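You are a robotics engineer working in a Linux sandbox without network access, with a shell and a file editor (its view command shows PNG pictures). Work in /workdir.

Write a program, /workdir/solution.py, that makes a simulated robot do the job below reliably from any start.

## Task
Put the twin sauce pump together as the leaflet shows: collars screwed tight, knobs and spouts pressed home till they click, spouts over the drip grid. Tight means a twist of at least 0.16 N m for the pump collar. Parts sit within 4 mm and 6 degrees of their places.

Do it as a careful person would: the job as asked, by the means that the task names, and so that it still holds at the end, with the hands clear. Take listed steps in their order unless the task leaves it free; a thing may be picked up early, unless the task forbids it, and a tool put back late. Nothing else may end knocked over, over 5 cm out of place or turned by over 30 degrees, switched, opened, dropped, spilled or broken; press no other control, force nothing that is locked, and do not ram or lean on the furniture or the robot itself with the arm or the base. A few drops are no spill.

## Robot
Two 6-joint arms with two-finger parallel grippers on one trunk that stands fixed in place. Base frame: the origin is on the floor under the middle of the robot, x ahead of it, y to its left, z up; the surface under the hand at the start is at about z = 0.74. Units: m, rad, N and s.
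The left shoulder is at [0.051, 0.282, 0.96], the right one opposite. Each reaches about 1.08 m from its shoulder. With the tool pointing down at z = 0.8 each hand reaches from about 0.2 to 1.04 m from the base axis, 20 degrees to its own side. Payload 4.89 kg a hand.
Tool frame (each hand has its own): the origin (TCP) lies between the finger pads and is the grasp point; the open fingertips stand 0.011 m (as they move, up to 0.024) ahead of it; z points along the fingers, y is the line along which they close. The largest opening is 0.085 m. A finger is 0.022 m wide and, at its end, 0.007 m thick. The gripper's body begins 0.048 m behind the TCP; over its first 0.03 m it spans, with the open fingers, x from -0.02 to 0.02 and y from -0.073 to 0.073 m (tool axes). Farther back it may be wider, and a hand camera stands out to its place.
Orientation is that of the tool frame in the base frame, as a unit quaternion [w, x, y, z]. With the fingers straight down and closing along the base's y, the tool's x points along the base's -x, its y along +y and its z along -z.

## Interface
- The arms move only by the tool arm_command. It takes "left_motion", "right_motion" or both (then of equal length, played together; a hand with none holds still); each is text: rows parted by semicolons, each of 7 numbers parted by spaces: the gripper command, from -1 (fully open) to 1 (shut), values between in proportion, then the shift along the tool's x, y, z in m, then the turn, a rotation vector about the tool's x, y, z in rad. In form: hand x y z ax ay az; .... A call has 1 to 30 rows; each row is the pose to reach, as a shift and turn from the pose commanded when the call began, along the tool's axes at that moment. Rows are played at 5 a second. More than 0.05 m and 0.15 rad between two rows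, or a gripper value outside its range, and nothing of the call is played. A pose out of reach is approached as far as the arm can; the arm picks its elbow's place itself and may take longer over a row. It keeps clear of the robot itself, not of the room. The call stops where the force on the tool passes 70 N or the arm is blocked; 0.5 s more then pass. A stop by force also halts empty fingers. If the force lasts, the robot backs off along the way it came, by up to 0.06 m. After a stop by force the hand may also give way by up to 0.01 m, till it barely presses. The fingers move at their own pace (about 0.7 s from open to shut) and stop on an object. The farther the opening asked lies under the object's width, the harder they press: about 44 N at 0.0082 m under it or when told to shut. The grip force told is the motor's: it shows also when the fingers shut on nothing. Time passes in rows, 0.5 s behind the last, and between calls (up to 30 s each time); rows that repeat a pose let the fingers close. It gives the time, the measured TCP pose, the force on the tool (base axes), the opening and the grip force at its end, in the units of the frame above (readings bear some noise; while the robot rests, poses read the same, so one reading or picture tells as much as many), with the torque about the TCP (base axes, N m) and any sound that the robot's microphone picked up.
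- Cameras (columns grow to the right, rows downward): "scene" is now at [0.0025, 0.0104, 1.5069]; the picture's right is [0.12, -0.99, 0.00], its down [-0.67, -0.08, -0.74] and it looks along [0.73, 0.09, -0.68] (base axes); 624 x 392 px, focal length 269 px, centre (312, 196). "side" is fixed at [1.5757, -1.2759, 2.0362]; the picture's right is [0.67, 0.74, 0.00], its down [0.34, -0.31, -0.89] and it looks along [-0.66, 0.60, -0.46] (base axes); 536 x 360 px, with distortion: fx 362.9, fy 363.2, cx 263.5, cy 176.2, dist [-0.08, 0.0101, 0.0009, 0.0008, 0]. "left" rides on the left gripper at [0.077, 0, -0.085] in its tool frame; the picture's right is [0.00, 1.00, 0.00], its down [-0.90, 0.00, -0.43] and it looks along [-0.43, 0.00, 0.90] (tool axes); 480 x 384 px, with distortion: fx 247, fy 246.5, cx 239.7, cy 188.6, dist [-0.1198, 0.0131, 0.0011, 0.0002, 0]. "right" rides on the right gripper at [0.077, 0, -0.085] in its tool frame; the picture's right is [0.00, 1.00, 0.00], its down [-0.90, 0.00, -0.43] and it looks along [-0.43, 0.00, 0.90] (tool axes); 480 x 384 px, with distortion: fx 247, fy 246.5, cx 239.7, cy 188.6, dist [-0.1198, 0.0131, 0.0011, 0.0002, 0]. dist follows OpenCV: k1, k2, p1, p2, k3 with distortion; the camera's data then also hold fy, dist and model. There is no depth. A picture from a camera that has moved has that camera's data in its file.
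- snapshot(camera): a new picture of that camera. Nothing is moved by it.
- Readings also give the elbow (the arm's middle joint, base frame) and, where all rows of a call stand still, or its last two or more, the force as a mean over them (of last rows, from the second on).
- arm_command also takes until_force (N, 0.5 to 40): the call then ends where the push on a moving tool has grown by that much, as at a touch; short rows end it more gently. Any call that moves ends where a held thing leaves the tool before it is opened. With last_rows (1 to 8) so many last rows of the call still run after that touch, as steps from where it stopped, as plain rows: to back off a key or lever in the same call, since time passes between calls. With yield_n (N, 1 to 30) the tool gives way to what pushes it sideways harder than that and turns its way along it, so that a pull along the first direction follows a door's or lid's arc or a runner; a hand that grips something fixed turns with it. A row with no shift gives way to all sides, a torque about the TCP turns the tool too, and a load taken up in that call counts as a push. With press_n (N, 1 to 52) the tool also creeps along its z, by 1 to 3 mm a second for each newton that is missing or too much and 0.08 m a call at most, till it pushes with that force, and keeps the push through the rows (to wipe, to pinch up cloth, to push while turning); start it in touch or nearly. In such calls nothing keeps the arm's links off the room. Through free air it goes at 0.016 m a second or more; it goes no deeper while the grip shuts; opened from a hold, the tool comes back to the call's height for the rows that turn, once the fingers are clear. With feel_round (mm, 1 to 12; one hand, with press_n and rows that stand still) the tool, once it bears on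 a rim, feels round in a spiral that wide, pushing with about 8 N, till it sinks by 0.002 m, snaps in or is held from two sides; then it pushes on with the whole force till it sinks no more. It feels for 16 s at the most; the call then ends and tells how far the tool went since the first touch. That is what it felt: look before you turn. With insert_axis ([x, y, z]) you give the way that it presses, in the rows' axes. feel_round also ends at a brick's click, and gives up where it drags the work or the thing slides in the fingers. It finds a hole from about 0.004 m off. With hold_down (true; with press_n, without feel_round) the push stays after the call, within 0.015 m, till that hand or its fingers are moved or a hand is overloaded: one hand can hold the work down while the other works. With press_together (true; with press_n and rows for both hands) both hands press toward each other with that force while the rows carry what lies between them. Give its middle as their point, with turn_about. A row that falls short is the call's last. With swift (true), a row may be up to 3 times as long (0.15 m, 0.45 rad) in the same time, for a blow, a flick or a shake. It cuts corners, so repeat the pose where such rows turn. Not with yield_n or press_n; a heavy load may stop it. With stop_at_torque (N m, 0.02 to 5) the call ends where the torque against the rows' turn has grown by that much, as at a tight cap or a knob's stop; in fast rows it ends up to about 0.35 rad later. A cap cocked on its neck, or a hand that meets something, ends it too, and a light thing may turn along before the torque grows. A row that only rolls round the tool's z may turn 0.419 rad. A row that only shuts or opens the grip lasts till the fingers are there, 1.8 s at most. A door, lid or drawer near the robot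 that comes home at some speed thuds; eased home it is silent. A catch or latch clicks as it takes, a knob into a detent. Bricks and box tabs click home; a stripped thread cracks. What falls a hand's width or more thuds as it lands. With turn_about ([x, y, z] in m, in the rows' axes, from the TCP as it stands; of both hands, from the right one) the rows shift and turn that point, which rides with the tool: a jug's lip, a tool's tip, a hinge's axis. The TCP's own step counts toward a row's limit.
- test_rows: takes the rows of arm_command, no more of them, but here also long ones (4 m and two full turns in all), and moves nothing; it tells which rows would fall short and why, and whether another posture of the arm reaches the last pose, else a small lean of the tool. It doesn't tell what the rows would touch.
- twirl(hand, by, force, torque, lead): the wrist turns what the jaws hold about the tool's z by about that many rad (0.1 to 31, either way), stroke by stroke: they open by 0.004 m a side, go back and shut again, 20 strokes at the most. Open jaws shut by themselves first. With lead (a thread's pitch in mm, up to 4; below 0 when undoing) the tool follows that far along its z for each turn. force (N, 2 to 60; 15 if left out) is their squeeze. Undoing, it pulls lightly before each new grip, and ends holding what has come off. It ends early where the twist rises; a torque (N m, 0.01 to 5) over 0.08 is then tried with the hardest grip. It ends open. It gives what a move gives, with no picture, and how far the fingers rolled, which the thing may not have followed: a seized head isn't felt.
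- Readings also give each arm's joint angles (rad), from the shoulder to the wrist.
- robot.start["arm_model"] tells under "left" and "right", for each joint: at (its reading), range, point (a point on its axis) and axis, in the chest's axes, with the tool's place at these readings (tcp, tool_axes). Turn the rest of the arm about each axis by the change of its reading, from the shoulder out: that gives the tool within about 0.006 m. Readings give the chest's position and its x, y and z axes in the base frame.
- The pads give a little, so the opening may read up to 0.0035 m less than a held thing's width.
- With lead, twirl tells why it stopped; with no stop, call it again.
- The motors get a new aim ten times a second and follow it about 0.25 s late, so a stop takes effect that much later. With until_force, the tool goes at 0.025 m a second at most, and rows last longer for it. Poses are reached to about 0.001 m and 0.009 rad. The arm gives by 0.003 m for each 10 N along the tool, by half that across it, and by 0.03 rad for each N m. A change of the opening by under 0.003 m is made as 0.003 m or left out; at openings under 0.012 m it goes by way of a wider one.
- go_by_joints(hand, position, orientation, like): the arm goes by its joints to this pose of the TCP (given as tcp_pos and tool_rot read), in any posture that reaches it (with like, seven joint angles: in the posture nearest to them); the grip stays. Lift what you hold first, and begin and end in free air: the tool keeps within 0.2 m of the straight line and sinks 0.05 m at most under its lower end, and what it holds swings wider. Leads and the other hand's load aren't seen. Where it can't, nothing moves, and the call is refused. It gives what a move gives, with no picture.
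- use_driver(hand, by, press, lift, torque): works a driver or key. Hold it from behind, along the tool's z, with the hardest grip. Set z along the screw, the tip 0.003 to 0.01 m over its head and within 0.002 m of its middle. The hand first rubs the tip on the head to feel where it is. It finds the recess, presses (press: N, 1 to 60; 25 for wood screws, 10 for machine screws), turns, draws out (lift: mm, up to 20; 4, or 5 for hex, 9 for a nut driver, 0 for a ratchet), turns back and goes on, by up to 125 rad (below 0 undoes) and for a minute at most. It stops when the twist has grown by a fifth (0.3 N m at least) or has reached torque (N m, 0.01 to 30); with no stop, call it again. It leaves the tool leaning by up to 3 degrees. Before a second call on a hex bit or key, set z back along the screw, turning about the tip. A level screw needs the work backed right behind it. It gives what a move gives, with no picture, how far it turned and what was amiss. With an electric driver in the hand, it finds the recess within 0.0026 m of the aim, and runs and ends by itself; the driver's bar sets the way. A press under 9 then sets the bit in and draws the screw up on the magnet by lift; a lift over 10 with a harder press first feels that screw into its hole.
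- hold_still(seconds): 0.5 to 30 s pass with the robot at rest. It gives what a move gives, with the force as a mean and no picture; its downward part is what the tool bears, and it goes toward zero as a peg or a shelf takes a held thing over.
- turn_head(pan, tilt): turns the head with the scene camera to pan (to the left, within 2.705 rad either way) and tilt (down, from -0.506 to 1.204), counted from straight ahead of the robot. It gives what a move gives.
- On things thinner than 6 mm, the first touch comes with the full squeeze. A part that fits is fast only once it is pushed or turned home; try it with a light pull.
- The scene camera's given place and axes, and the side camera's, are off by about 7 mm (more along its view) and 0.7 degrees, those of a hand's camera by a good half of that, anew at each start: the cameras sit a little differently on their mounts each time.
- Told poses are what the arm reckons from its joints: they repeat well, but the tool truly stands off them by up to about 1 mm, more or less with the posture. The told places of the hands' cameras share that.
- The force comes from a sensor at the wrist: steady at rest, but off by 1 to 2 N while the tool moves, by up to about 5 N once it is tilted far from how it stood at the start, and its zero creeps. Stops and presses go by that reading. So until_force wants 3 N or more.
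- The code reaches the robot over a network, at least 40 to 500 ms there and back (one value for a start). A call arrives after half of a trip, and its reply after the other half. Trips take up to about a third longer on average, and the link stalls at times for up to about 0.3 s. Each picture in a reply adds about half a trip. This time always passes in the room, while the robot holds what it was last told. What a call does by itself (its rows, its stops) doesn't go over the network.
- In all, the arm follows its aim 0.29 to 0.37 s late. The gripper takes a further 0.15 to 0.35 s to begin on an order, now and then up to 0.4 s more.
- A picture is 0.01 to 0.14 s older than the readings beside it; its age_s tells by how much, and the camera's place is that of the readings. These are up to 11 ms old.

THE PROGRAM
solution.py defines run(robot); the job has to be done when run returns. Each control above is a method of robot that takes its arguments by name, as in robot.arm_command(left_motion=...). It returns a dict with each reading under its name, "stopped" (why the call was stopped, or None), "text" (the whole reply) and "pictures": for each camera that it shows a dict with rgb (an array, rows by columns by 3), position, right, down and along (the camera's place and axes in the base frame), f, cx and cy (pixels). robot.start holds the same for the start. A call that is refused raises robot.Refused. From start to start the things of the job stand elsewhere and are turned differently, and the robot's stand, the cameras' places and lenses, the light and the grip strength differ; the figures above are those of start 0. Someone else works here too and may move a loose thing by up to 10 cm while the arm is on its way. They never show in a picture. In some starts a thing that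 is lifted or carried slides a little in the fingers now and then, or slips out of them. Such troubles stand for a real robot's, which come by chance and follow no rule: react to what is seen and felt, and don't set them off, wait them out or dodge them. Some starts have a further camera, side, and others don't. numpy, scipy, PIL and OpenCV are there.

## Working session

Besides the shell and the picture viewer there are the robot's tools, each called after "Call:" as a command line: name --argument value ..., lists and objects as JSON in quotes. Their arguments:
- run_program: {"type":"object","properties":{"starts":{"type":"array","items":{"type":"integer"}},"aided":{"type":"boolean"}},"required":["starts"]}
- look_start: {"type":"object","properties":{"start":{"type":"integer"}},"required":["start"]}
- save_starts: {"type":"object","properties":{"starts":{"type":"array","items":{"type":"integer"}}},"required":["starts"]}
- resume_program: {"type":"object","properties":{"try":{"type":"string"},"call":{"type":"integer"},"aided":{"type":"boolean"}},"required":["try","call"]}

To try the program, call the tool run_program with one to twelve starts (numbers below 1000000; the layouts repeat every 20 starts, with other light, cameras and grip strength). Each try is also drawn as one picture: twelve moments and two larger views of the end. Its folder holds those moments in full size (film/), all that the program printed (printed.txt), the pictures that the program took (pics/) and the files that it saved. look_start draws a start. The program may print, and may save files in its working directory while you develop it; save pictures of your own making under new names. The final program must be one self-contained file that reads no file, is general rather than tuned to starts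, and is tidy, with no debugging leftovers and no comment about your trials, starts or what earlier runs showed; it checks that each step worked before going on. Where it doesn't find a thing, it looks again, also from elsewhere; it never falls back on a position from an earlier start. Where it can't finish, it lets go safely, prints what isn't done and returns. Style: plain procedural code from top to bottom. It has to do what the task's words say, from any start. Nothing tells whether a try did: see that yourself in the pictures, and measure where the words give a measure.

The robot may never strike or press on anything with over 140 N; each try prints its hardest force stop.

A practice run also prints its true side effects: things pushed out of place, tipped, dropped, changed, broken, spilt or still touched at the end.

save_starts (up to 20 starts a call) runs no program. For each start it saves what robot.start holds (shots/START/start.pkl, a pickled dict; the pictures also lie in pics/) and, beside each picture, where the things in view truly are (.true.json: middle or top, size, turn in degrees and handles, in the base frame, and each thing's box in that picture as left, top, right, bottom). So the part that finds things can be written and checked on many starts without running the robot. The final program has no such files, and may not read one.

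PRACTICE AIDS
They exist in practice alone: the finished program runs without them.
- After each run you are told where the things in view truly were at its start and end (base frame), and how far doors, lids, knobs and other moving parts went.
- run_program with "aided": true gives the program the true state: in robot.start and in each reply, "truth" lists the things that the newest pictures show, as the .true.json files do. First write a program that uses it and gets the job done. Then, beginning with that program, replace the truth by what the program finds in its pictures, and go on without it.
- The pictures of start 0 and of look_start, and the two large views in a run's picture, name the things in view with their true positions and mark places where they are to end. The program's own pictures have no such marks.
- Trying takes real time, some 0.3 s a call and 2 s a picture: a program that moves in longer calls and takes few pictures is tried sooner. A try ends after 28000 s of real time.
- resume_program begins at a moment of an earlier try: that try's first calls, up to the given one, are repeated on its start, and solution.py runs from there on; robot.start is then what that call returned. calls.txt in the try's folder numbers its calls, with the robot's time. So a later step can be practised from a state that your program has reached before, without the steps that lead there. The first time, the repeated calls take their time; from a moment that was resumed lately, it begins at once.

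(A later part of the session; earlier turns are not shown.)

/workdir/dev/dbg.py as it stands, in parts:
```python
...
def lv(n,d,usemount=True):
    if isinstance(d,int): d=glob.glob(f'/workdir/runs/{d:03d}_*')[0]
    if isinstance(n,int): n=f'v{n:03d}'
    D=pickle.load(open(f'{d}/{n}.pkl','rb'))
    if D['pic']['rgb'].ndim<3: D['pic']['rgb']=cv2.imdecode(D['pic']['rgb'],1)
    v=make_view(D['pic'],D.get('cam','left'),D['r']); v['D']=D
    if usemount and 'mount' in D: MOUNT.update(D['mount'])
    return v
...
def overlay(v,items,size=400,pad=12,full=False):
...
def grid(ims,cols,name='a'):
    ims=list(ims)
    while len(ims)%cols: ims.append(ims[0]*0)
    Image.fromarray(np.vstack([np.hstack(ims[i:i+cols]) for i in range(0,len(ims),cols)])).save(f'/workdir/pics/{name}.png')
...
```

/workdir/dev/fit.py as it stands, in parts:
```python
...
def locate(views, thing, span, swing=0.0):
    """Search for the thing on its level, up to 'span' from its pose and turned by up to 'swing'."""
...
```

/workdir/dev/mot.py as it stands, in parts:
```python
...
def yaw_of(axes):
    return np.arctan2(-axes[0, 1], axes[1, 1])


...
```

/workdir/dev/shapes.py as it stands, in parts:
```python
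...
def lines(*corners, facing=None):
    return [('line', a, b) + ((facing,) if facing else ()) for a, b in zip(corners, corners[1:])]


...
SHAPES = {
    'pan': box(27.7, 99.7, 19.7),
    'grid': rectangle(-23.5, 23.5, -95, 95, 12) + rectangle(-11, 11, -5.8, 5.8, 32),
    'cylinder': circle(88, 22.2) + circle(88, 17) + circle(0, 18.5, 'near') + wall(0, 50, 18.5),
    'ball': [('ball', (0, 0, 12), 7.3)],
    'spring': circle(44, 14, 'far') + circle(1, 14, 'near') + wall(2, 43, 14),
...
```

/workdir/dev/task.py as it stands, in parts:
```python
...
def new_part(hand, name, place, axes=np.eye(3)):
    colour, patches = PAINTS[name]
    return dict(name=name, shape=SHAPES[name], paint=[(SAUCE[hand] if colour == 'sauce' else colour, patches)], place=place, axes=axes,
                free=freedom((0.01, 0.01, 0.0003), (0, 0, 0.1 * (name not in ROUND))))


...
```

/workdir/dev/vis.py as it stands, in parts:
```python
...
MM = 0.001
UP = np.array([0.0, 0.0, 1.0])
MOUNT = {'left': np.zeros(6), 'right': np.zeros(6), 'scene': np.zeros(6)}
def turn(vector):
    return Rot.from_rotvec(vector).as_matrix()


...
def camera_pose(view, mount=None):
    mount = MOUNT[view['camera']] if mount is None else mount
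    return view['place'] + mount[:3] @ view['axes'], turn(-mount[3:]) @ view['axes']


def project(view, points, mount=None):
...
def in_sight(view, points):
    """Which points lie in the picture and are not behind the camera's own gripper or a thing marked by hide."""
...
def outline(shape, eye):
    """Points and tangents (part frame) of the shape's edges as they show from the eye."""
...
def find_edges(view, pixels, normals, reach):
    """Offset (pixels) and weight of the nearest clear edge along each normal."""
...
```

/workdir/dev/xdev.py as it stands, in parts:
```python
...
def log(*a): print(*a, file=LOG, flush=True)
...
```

View /workdir/runs/018_start5/film.png

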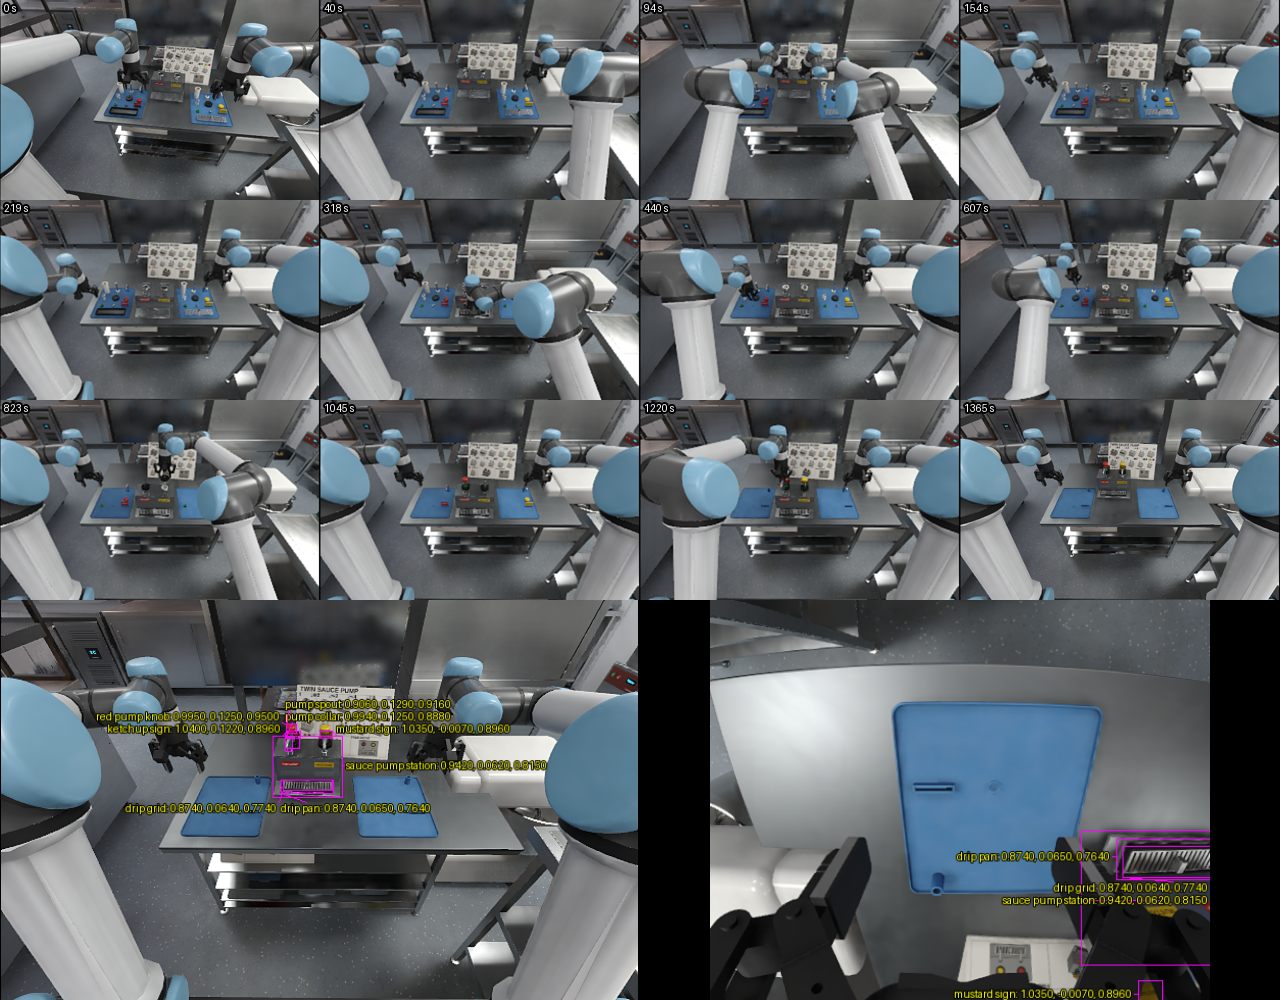

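```bash
cd /workdir/dev; grep -n "look v\|STEP left pan\|STEP left spout\|STEP right spout" ../runs/018_start5/log.txt | grep -A4 STEP | tr '\n' ' '; cat > q.py <<'E'
exec(open('dbg.py').read())
d='/workdir/runs/018_start5'
p=np.array([0.685,0.355,0.744]); ims=[]
for n in (20,21):
    v=lv(n,d); ims.append(overlay(v,[(SHAPES['pan'],p,np.eye(3))],780,14)[150:630])
    w=dict(v,rgb=np.clip(v['rgb'].astype(int)*3,0,255).astype(np.uint8)); ims.append(overlay(w,[(lines((28,100,20),(-28,100,20),(-28,60,20))+lines((-28,100,0),(-28,60,0)),p,np.eye(3))],780,14)[150:630])
grid(ims,2)
E
python3 q.py
```

```text
55:STEP left pan call 61 t 136.7 56:   look v020 left call 64 59:   look v021 left call 67 63:   look v022 left call 71 64:   look v023 left call 74 -- 378:STEP left spout call 584 t 1200.7 379:   look v103 left call 587 383:   look v104 left call 595 395:   look v105 left call 612 397:STEP right spout call 613 t 1267.9 398:   look v106 right call 616 402:   look v107 right call 624 413:   look v108 right call 640 417:   look v109 right call 650 
```

View /workdir/pics/a.png

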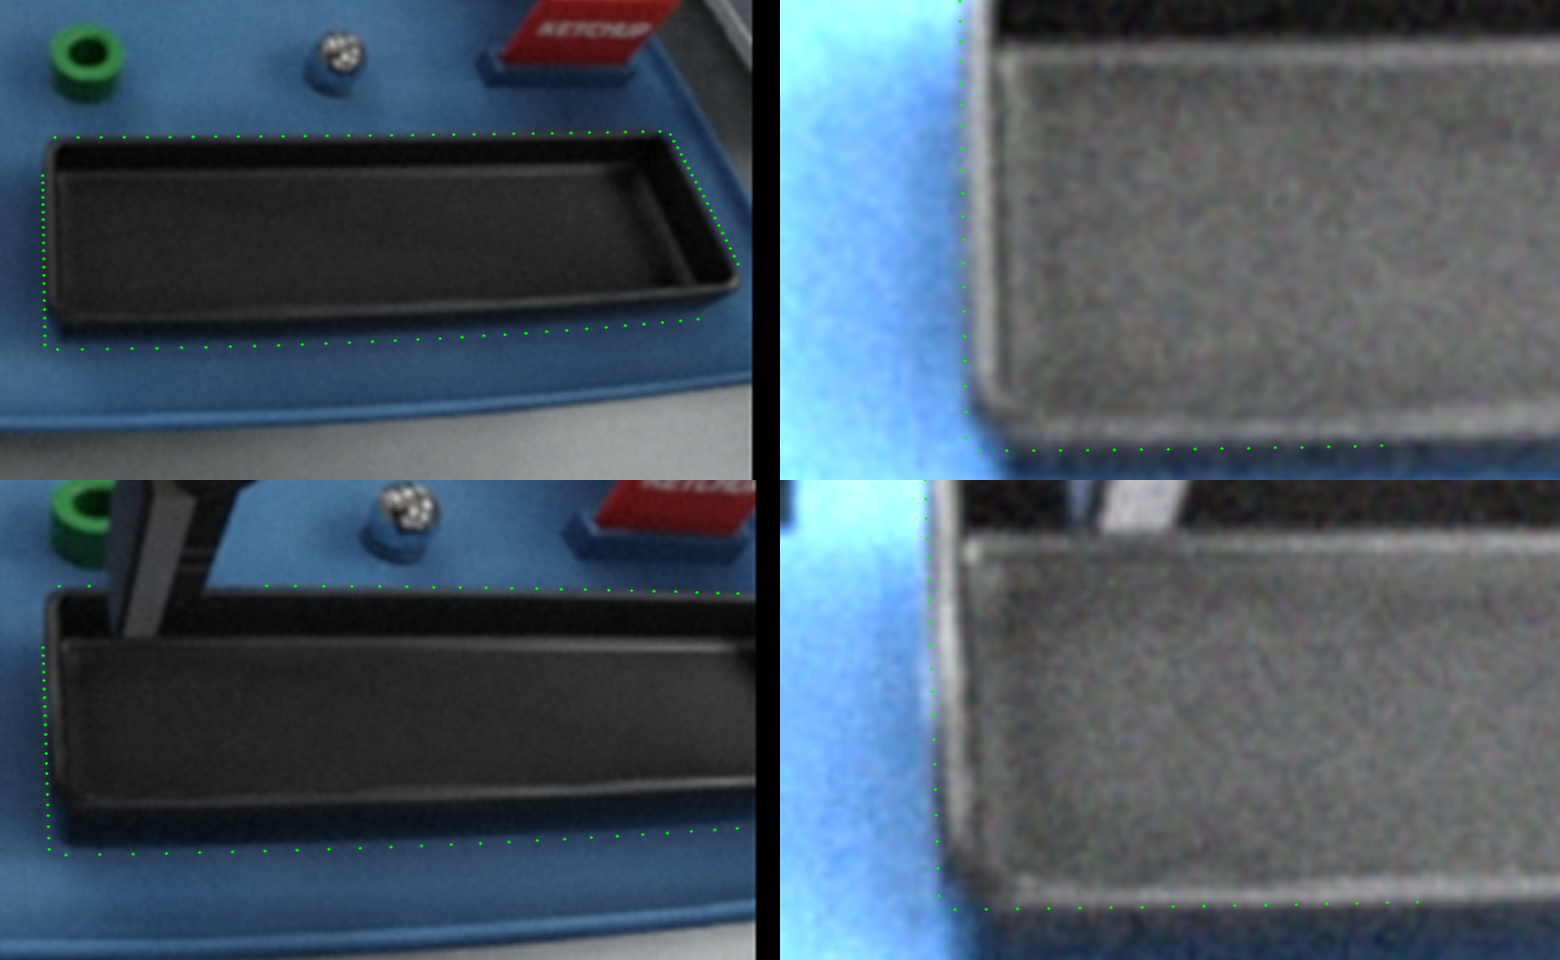

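```bash
cd /workdir/dev; cat > pf.py <<'E'
exec(open('dbg.py').read())
import re
def steps(d):
    out={}; cur=('pre','pre')
    for l in open(d+'/log.txt'):
        if l.startswith('STEP'): cur=tuple(l.split()[1:3])
        if 'look v' in l: out.setdefault(cur,[]).append(int(l.split()[1][1:]))
    return out
def tr(v,name,near):
    c=[t for t in v['D']['truth'] or [] if name in t['name'].split()]
    if not c: return None
    t=min(c,key=lambda t:np.linalg.norm(np.array(t['centre'][:2])-near[:2]))
    return t
def parfit(items,shape,D,reaches=(3,2,1.5,1.5),prior=0.05):
    """items: (view,mount,place,axes); shape(D)->shape"""
    keys=list(D); x=np.array([D[k] for k in keys],float); x0=x.copy()
    for reach in reaches:
        J=[];R=[];W=[]
        for v,m,p,A in items:
            MOUNT[v['camera']]=m; eye=(camera_pose(v)[0]-p)@A
            pts,tg=outline(shape(dict(zip(keys,x))),eye); w=p+pts@A.T; px=project(v,w); al=project(v,w+MM*tg@A.T)-px; al/=np.linalg.norm(al,axis=1,keepdims=True)
            nr=np.c_[al[:,1],-al[:,0]]; s=in_sight(v,w)
            if s.sum()<4: continue
            cols=[]
            for k in range(len(x)):
                q=outline(shape(dict(zip(keys,x+1e-4*np.eye(len(x))[k]))),eye)[0]
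                cols.append(((project(v,p+q@A.T)-px)*nr).sum(1)/1e-4 if len(q)==len(pts) else 0*s)
            o,wt=find_edges(v,px[s],nr[s],reach); J.append(np.array(cols).T[s]); R.append(o); W.append(wt)
        J,R,W=map(np.concatenate,(J,R,W)); st=np.zeros(len(x))
        for wd in (1,.6,.4,.3,.3):
            t=W**2/(1+((R-J@st)/(wd*reach))**2)**2
            st=np.linalg.solve(J.T@(J*t[:,None])+prior*len(items)*np.eye(len(x)),J.T@(R*t)-prior*len(items)*(x-x0))
        x+=st
        print({k:round(float(a),2) for k,a in zip(keys,x)},'match',round((W*np.exp(-.5*(R/.7)**2)).mean(),3))
    return dict(zip(keys,x))
E
cat > q.py <<'E'
exec(open('pf.py').read())
items=[]
for d in glob.glob('/workdir/runs/018_*'):
    S=steps(d); v=lv(S['left','pan'][0],d); m=MOUNT['left'].copy(); t=tr(v,'pan',np.zeros(2))
    p=np.r_[t['centre'][:2],0.744]; A=turn(UP*np.radians(t['yaw']+90))
    for n in [2,3,4,5,6]+S['left','pan'][:2]: items.append((lv(n,d),m,p,A))
def pan(D):
    sh=[]
    for s in (1,-1):
        sh+=lines((s*D['xf'],-92,D['zf']),(s*D['xf'],92,D['zf']),facing=(s,0,0))+lines((s*D['xt'],-94,D['zt']),(s*D['xt'],94,D['zt']),facing=(-s,0,0))
        sh+=lines((-21,s*D['yf'],D['zf']),(21,s*D['yf'],D['zf']),facing=(0,s,0))+lines((-22,s*D['yt'],D['zt']),(22,s*D['yt'],D['zt']),facing=(0,-s,0))
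    return sh
D=parfit(items,pan,dict(xf=26.5,xt=27,yf=98.5,yt=99,zf=1,zt=19.5))
ims=[]
for v,m,p,A in items[:7]+items[-7:-6]:
    MOUNT['left']=m; ims.append(overlay(v,[(pan(D),p,A)],780,14)[200:580])
grid(ims,2)
E
python3 q.py
```

```text
{'xf': 27.71, 'xt': 27.12, 'yf': 97.73, 'yt': 98.6, 'zf': 3.55, 'zt': 19.11} match 0.322
{'xf': 27.61, 'xt': 27.19, 'yf': 97.32, 'yt': 98.42, 'zf': 3.11, 'zt': 19.0} match 0.382
{'xf': 27.45, 'xt': 27.24, 'yf': 97.51, 'yt': 98.31, 'zf': 2.61, 'zt': 18.97} match 0.385
{'xf': 27.43, 'xt': 27.23, 'yf': 97.61, 'yt': 98.19, 'zf': 2.57, 'zt': 19.01} match 0.378
```

View /workdir/pics/a.png

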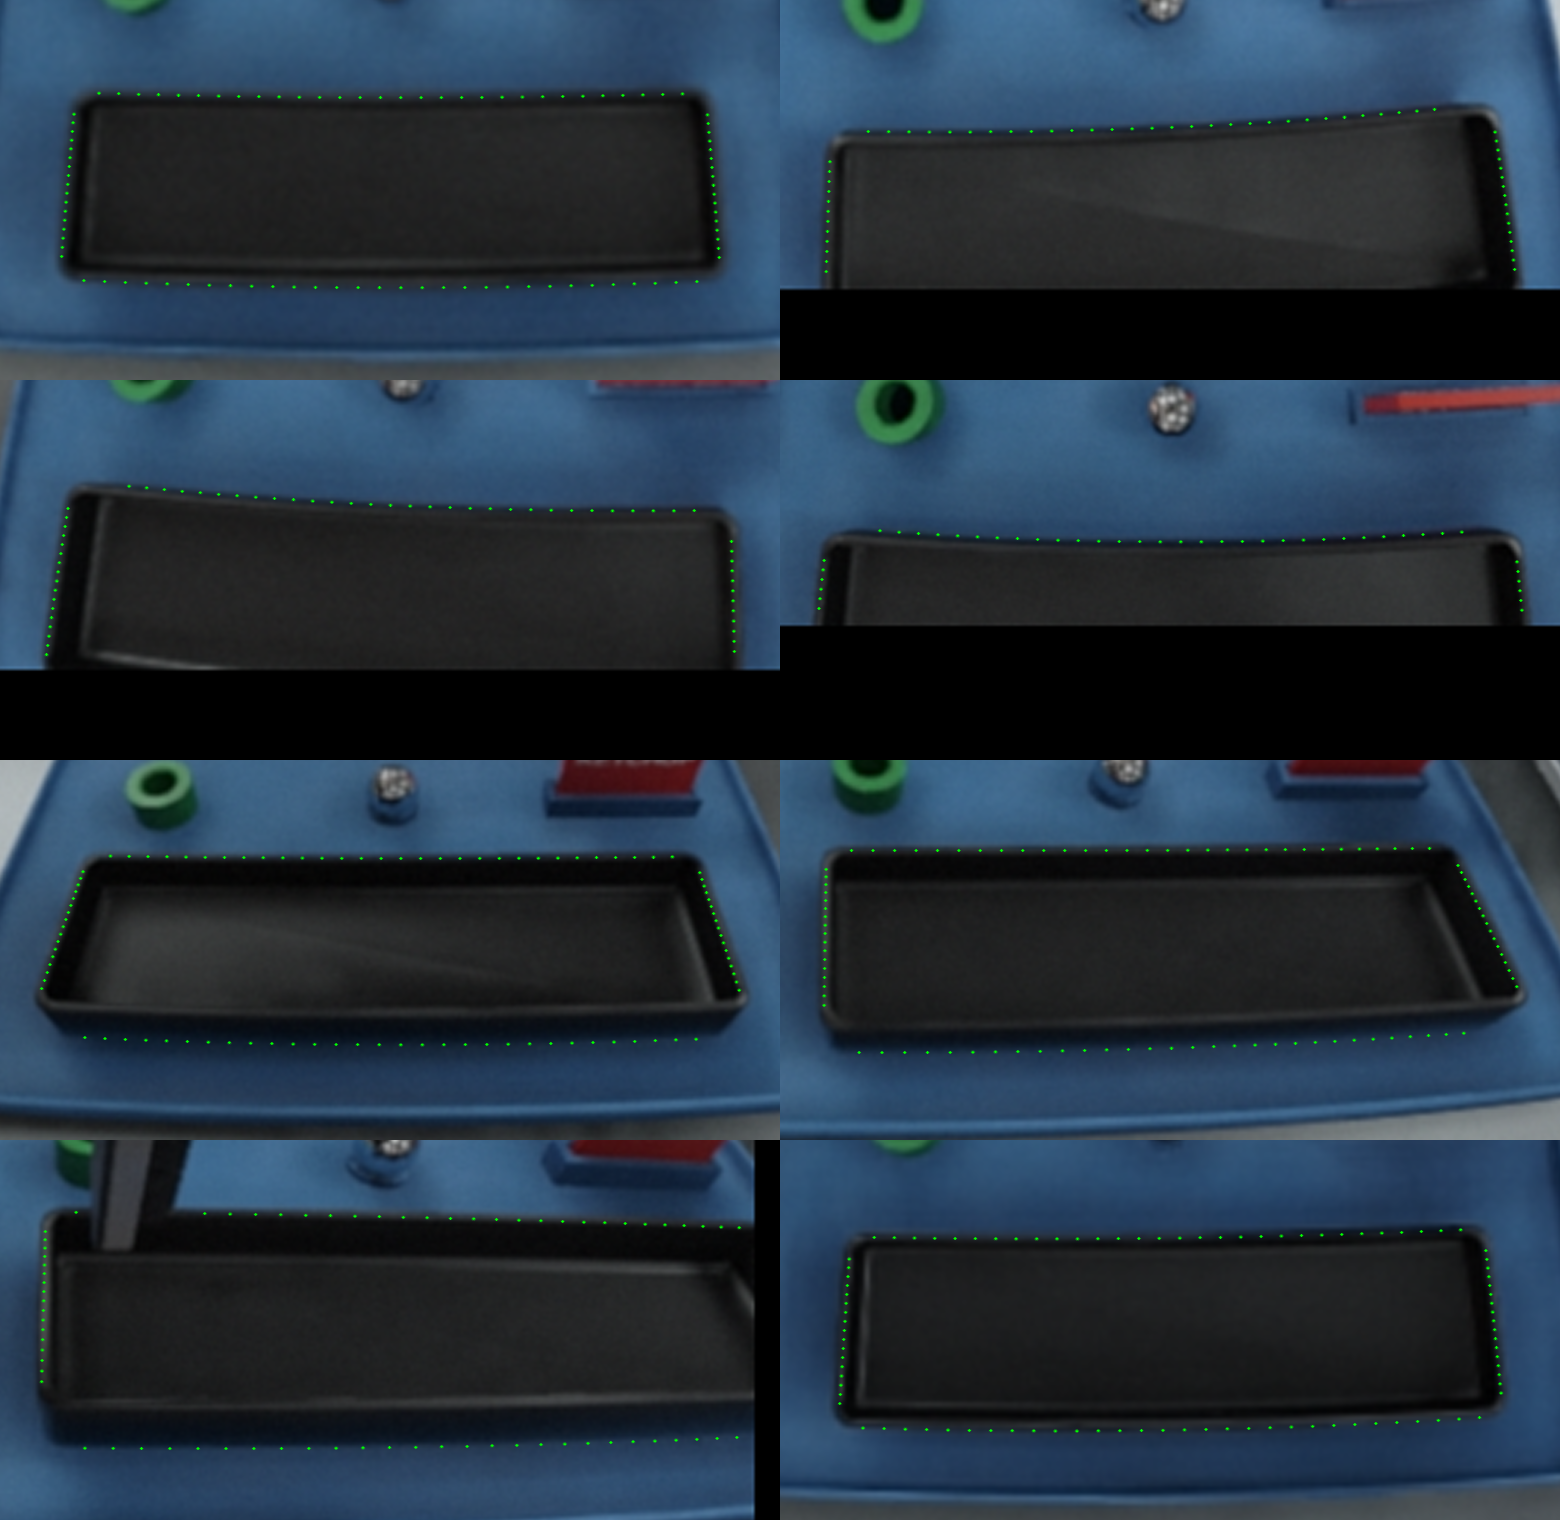

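```bash
cd /workdir/dev; cat > q.py <<'E'
exec(open('pf.py').read())
items=[];G=[]
for d in glob.glob('/workdir/runs/018_*'):
    S=steps(d); v=lv(S['left','pan'][0],d); m=MOUNT['left'].copy(); t=tr(v,'pan',np.zeros(2))
    p=np.r_[t['centre'][:2],0.744]; A=turn(UP*np.radians(t['yaw']+90))
    for n in [2,6]+S['left','pan'][:2]: items.append((lv(n,d),m,p,A))
def sides(x,y,z,way):
    e=[]
    for s in (1,-1):
        e+=lines((s*x,5-y,z),(s*x,y-5,z),facing=(s*way,0,0) if way else None)+lines((5-x,s*y,z),(x-5,s*y,z),facing=(0,s*way,0) if way else None)
    return e
def pan(D):
    return sides(D['xo'],D['yo'],19,0)+sides(D['xi'],D['yi'],19,-1)+sides(D['xf'],D['yf'],D['zf'],-1)+sides(D['xb'],D['yb'],1.5,1)
D=parfit(items,pan,dict(xo=27.6,yo=99.6,xi=25.2,yi=97.2,xf=24.5,yf=96.5,zf=4,xb=26.5,yb=98.5),(1.5,1.2,1.2,1))
ims=[]
for v,m,p,A in items[:4]+items[-4:]:
    MOUNT['left']=m; w=dict(v,rgb=np.clip(v['rgb'].astype(int)*2,0,255).astype(np.uint8)); ims.append(overlay(w,[(pan(D),p,A)],780,14)[200:580])
grid(ims,2)
for nm,sh in (('old',SHAPES['pan']),('all',pan(D)),('nofloor',sides(D['xo'],D['yo'],19,0)+sides(D['xi'],D['yi'],19,-1)),('outer',sides(D['xo'],D['yo'],19,0)),('outer+floor',sides(D['xo'],D['yo'],19,0)+sides(D['xf'],D['yf'],D['zf'],-1))):
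    E=[]
    for v,m,p,A in items:
        MOUNT['left']=m; t=locate([v],dict(new_part('left','pan',p+[0.002,-0.002,0],A),shape=sh),0.008,0.04); E.append(np.r_[(t['place']-p)[:2]/MM,np.degrees(yaw_of(t['axes']@A.T)),t['score']])
    E=np.array(E); print(nm,E.mean(0).round(2),E.std(0).round(2),abs(E).max(0).round(2),E[:,3].min().round(2))
E
python3 q.py
```

```text
{'xo': 27.18, 'yo': 99.31, 'xi': 26.03, 'yi': 97.62, 'xf': 24.51, 'yf': 96.47, 'zf': 5.28, 'xb': 26.58, 'yb': 98.57} match 0.296
{'xo': 27.05, 'yo': 99.18, 'xi': 26.56, 'yi': 97.61, 'xf': 24.94, 'yf': 96.41, 'zf': 5.49, 'xb': 26.57, 'yb': 98.62} match 0.341
{'xo': 27.04, 'yo': 98.99, 'xi': 26.78, 'yi': 97.6, 'xf': 25.4, 'yf': 96.57, 'zf': 5.17, 'xb': 26.57, 'yb': 98.61} match 0.362
{'xo': 27.03, 'yo': 98.86, 'xi': 26.78, 'yi': 97.61, 'xf': 25.69, 'yf': 96.73, 'zf': 4.82, 'xb': 26.58, 'yb': 98.6} match 0.37
old [0.3  0.12 0.1  0.35] [0.98 1.98 0.39 0.05] [1.6  3.4  0.83 0.44] 0.27
all [ 0.41 -0.73  0.02  0.45] [0.93 0.82 0.26 0.05] [2.38 2.02 0.69 0.57] 0.38
nofloor [ 0.35 -0.68 -0.08  0.47] [1.11 0.65 0.42 0.04] [2.18 1.83 0.73 0.58] 0.39
outer [ 0.16 -0.67 -0.05  0.47] [0.95 1.11 0.34 0.04] [2.32 2.11 0.69 0.55] 0.41
outer+floor [ 0.48 -0.58  0.02  0.46] [1.03 0.94 0.17 0.05] [2.59 2.03 0.33 0.56] 0.38
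```

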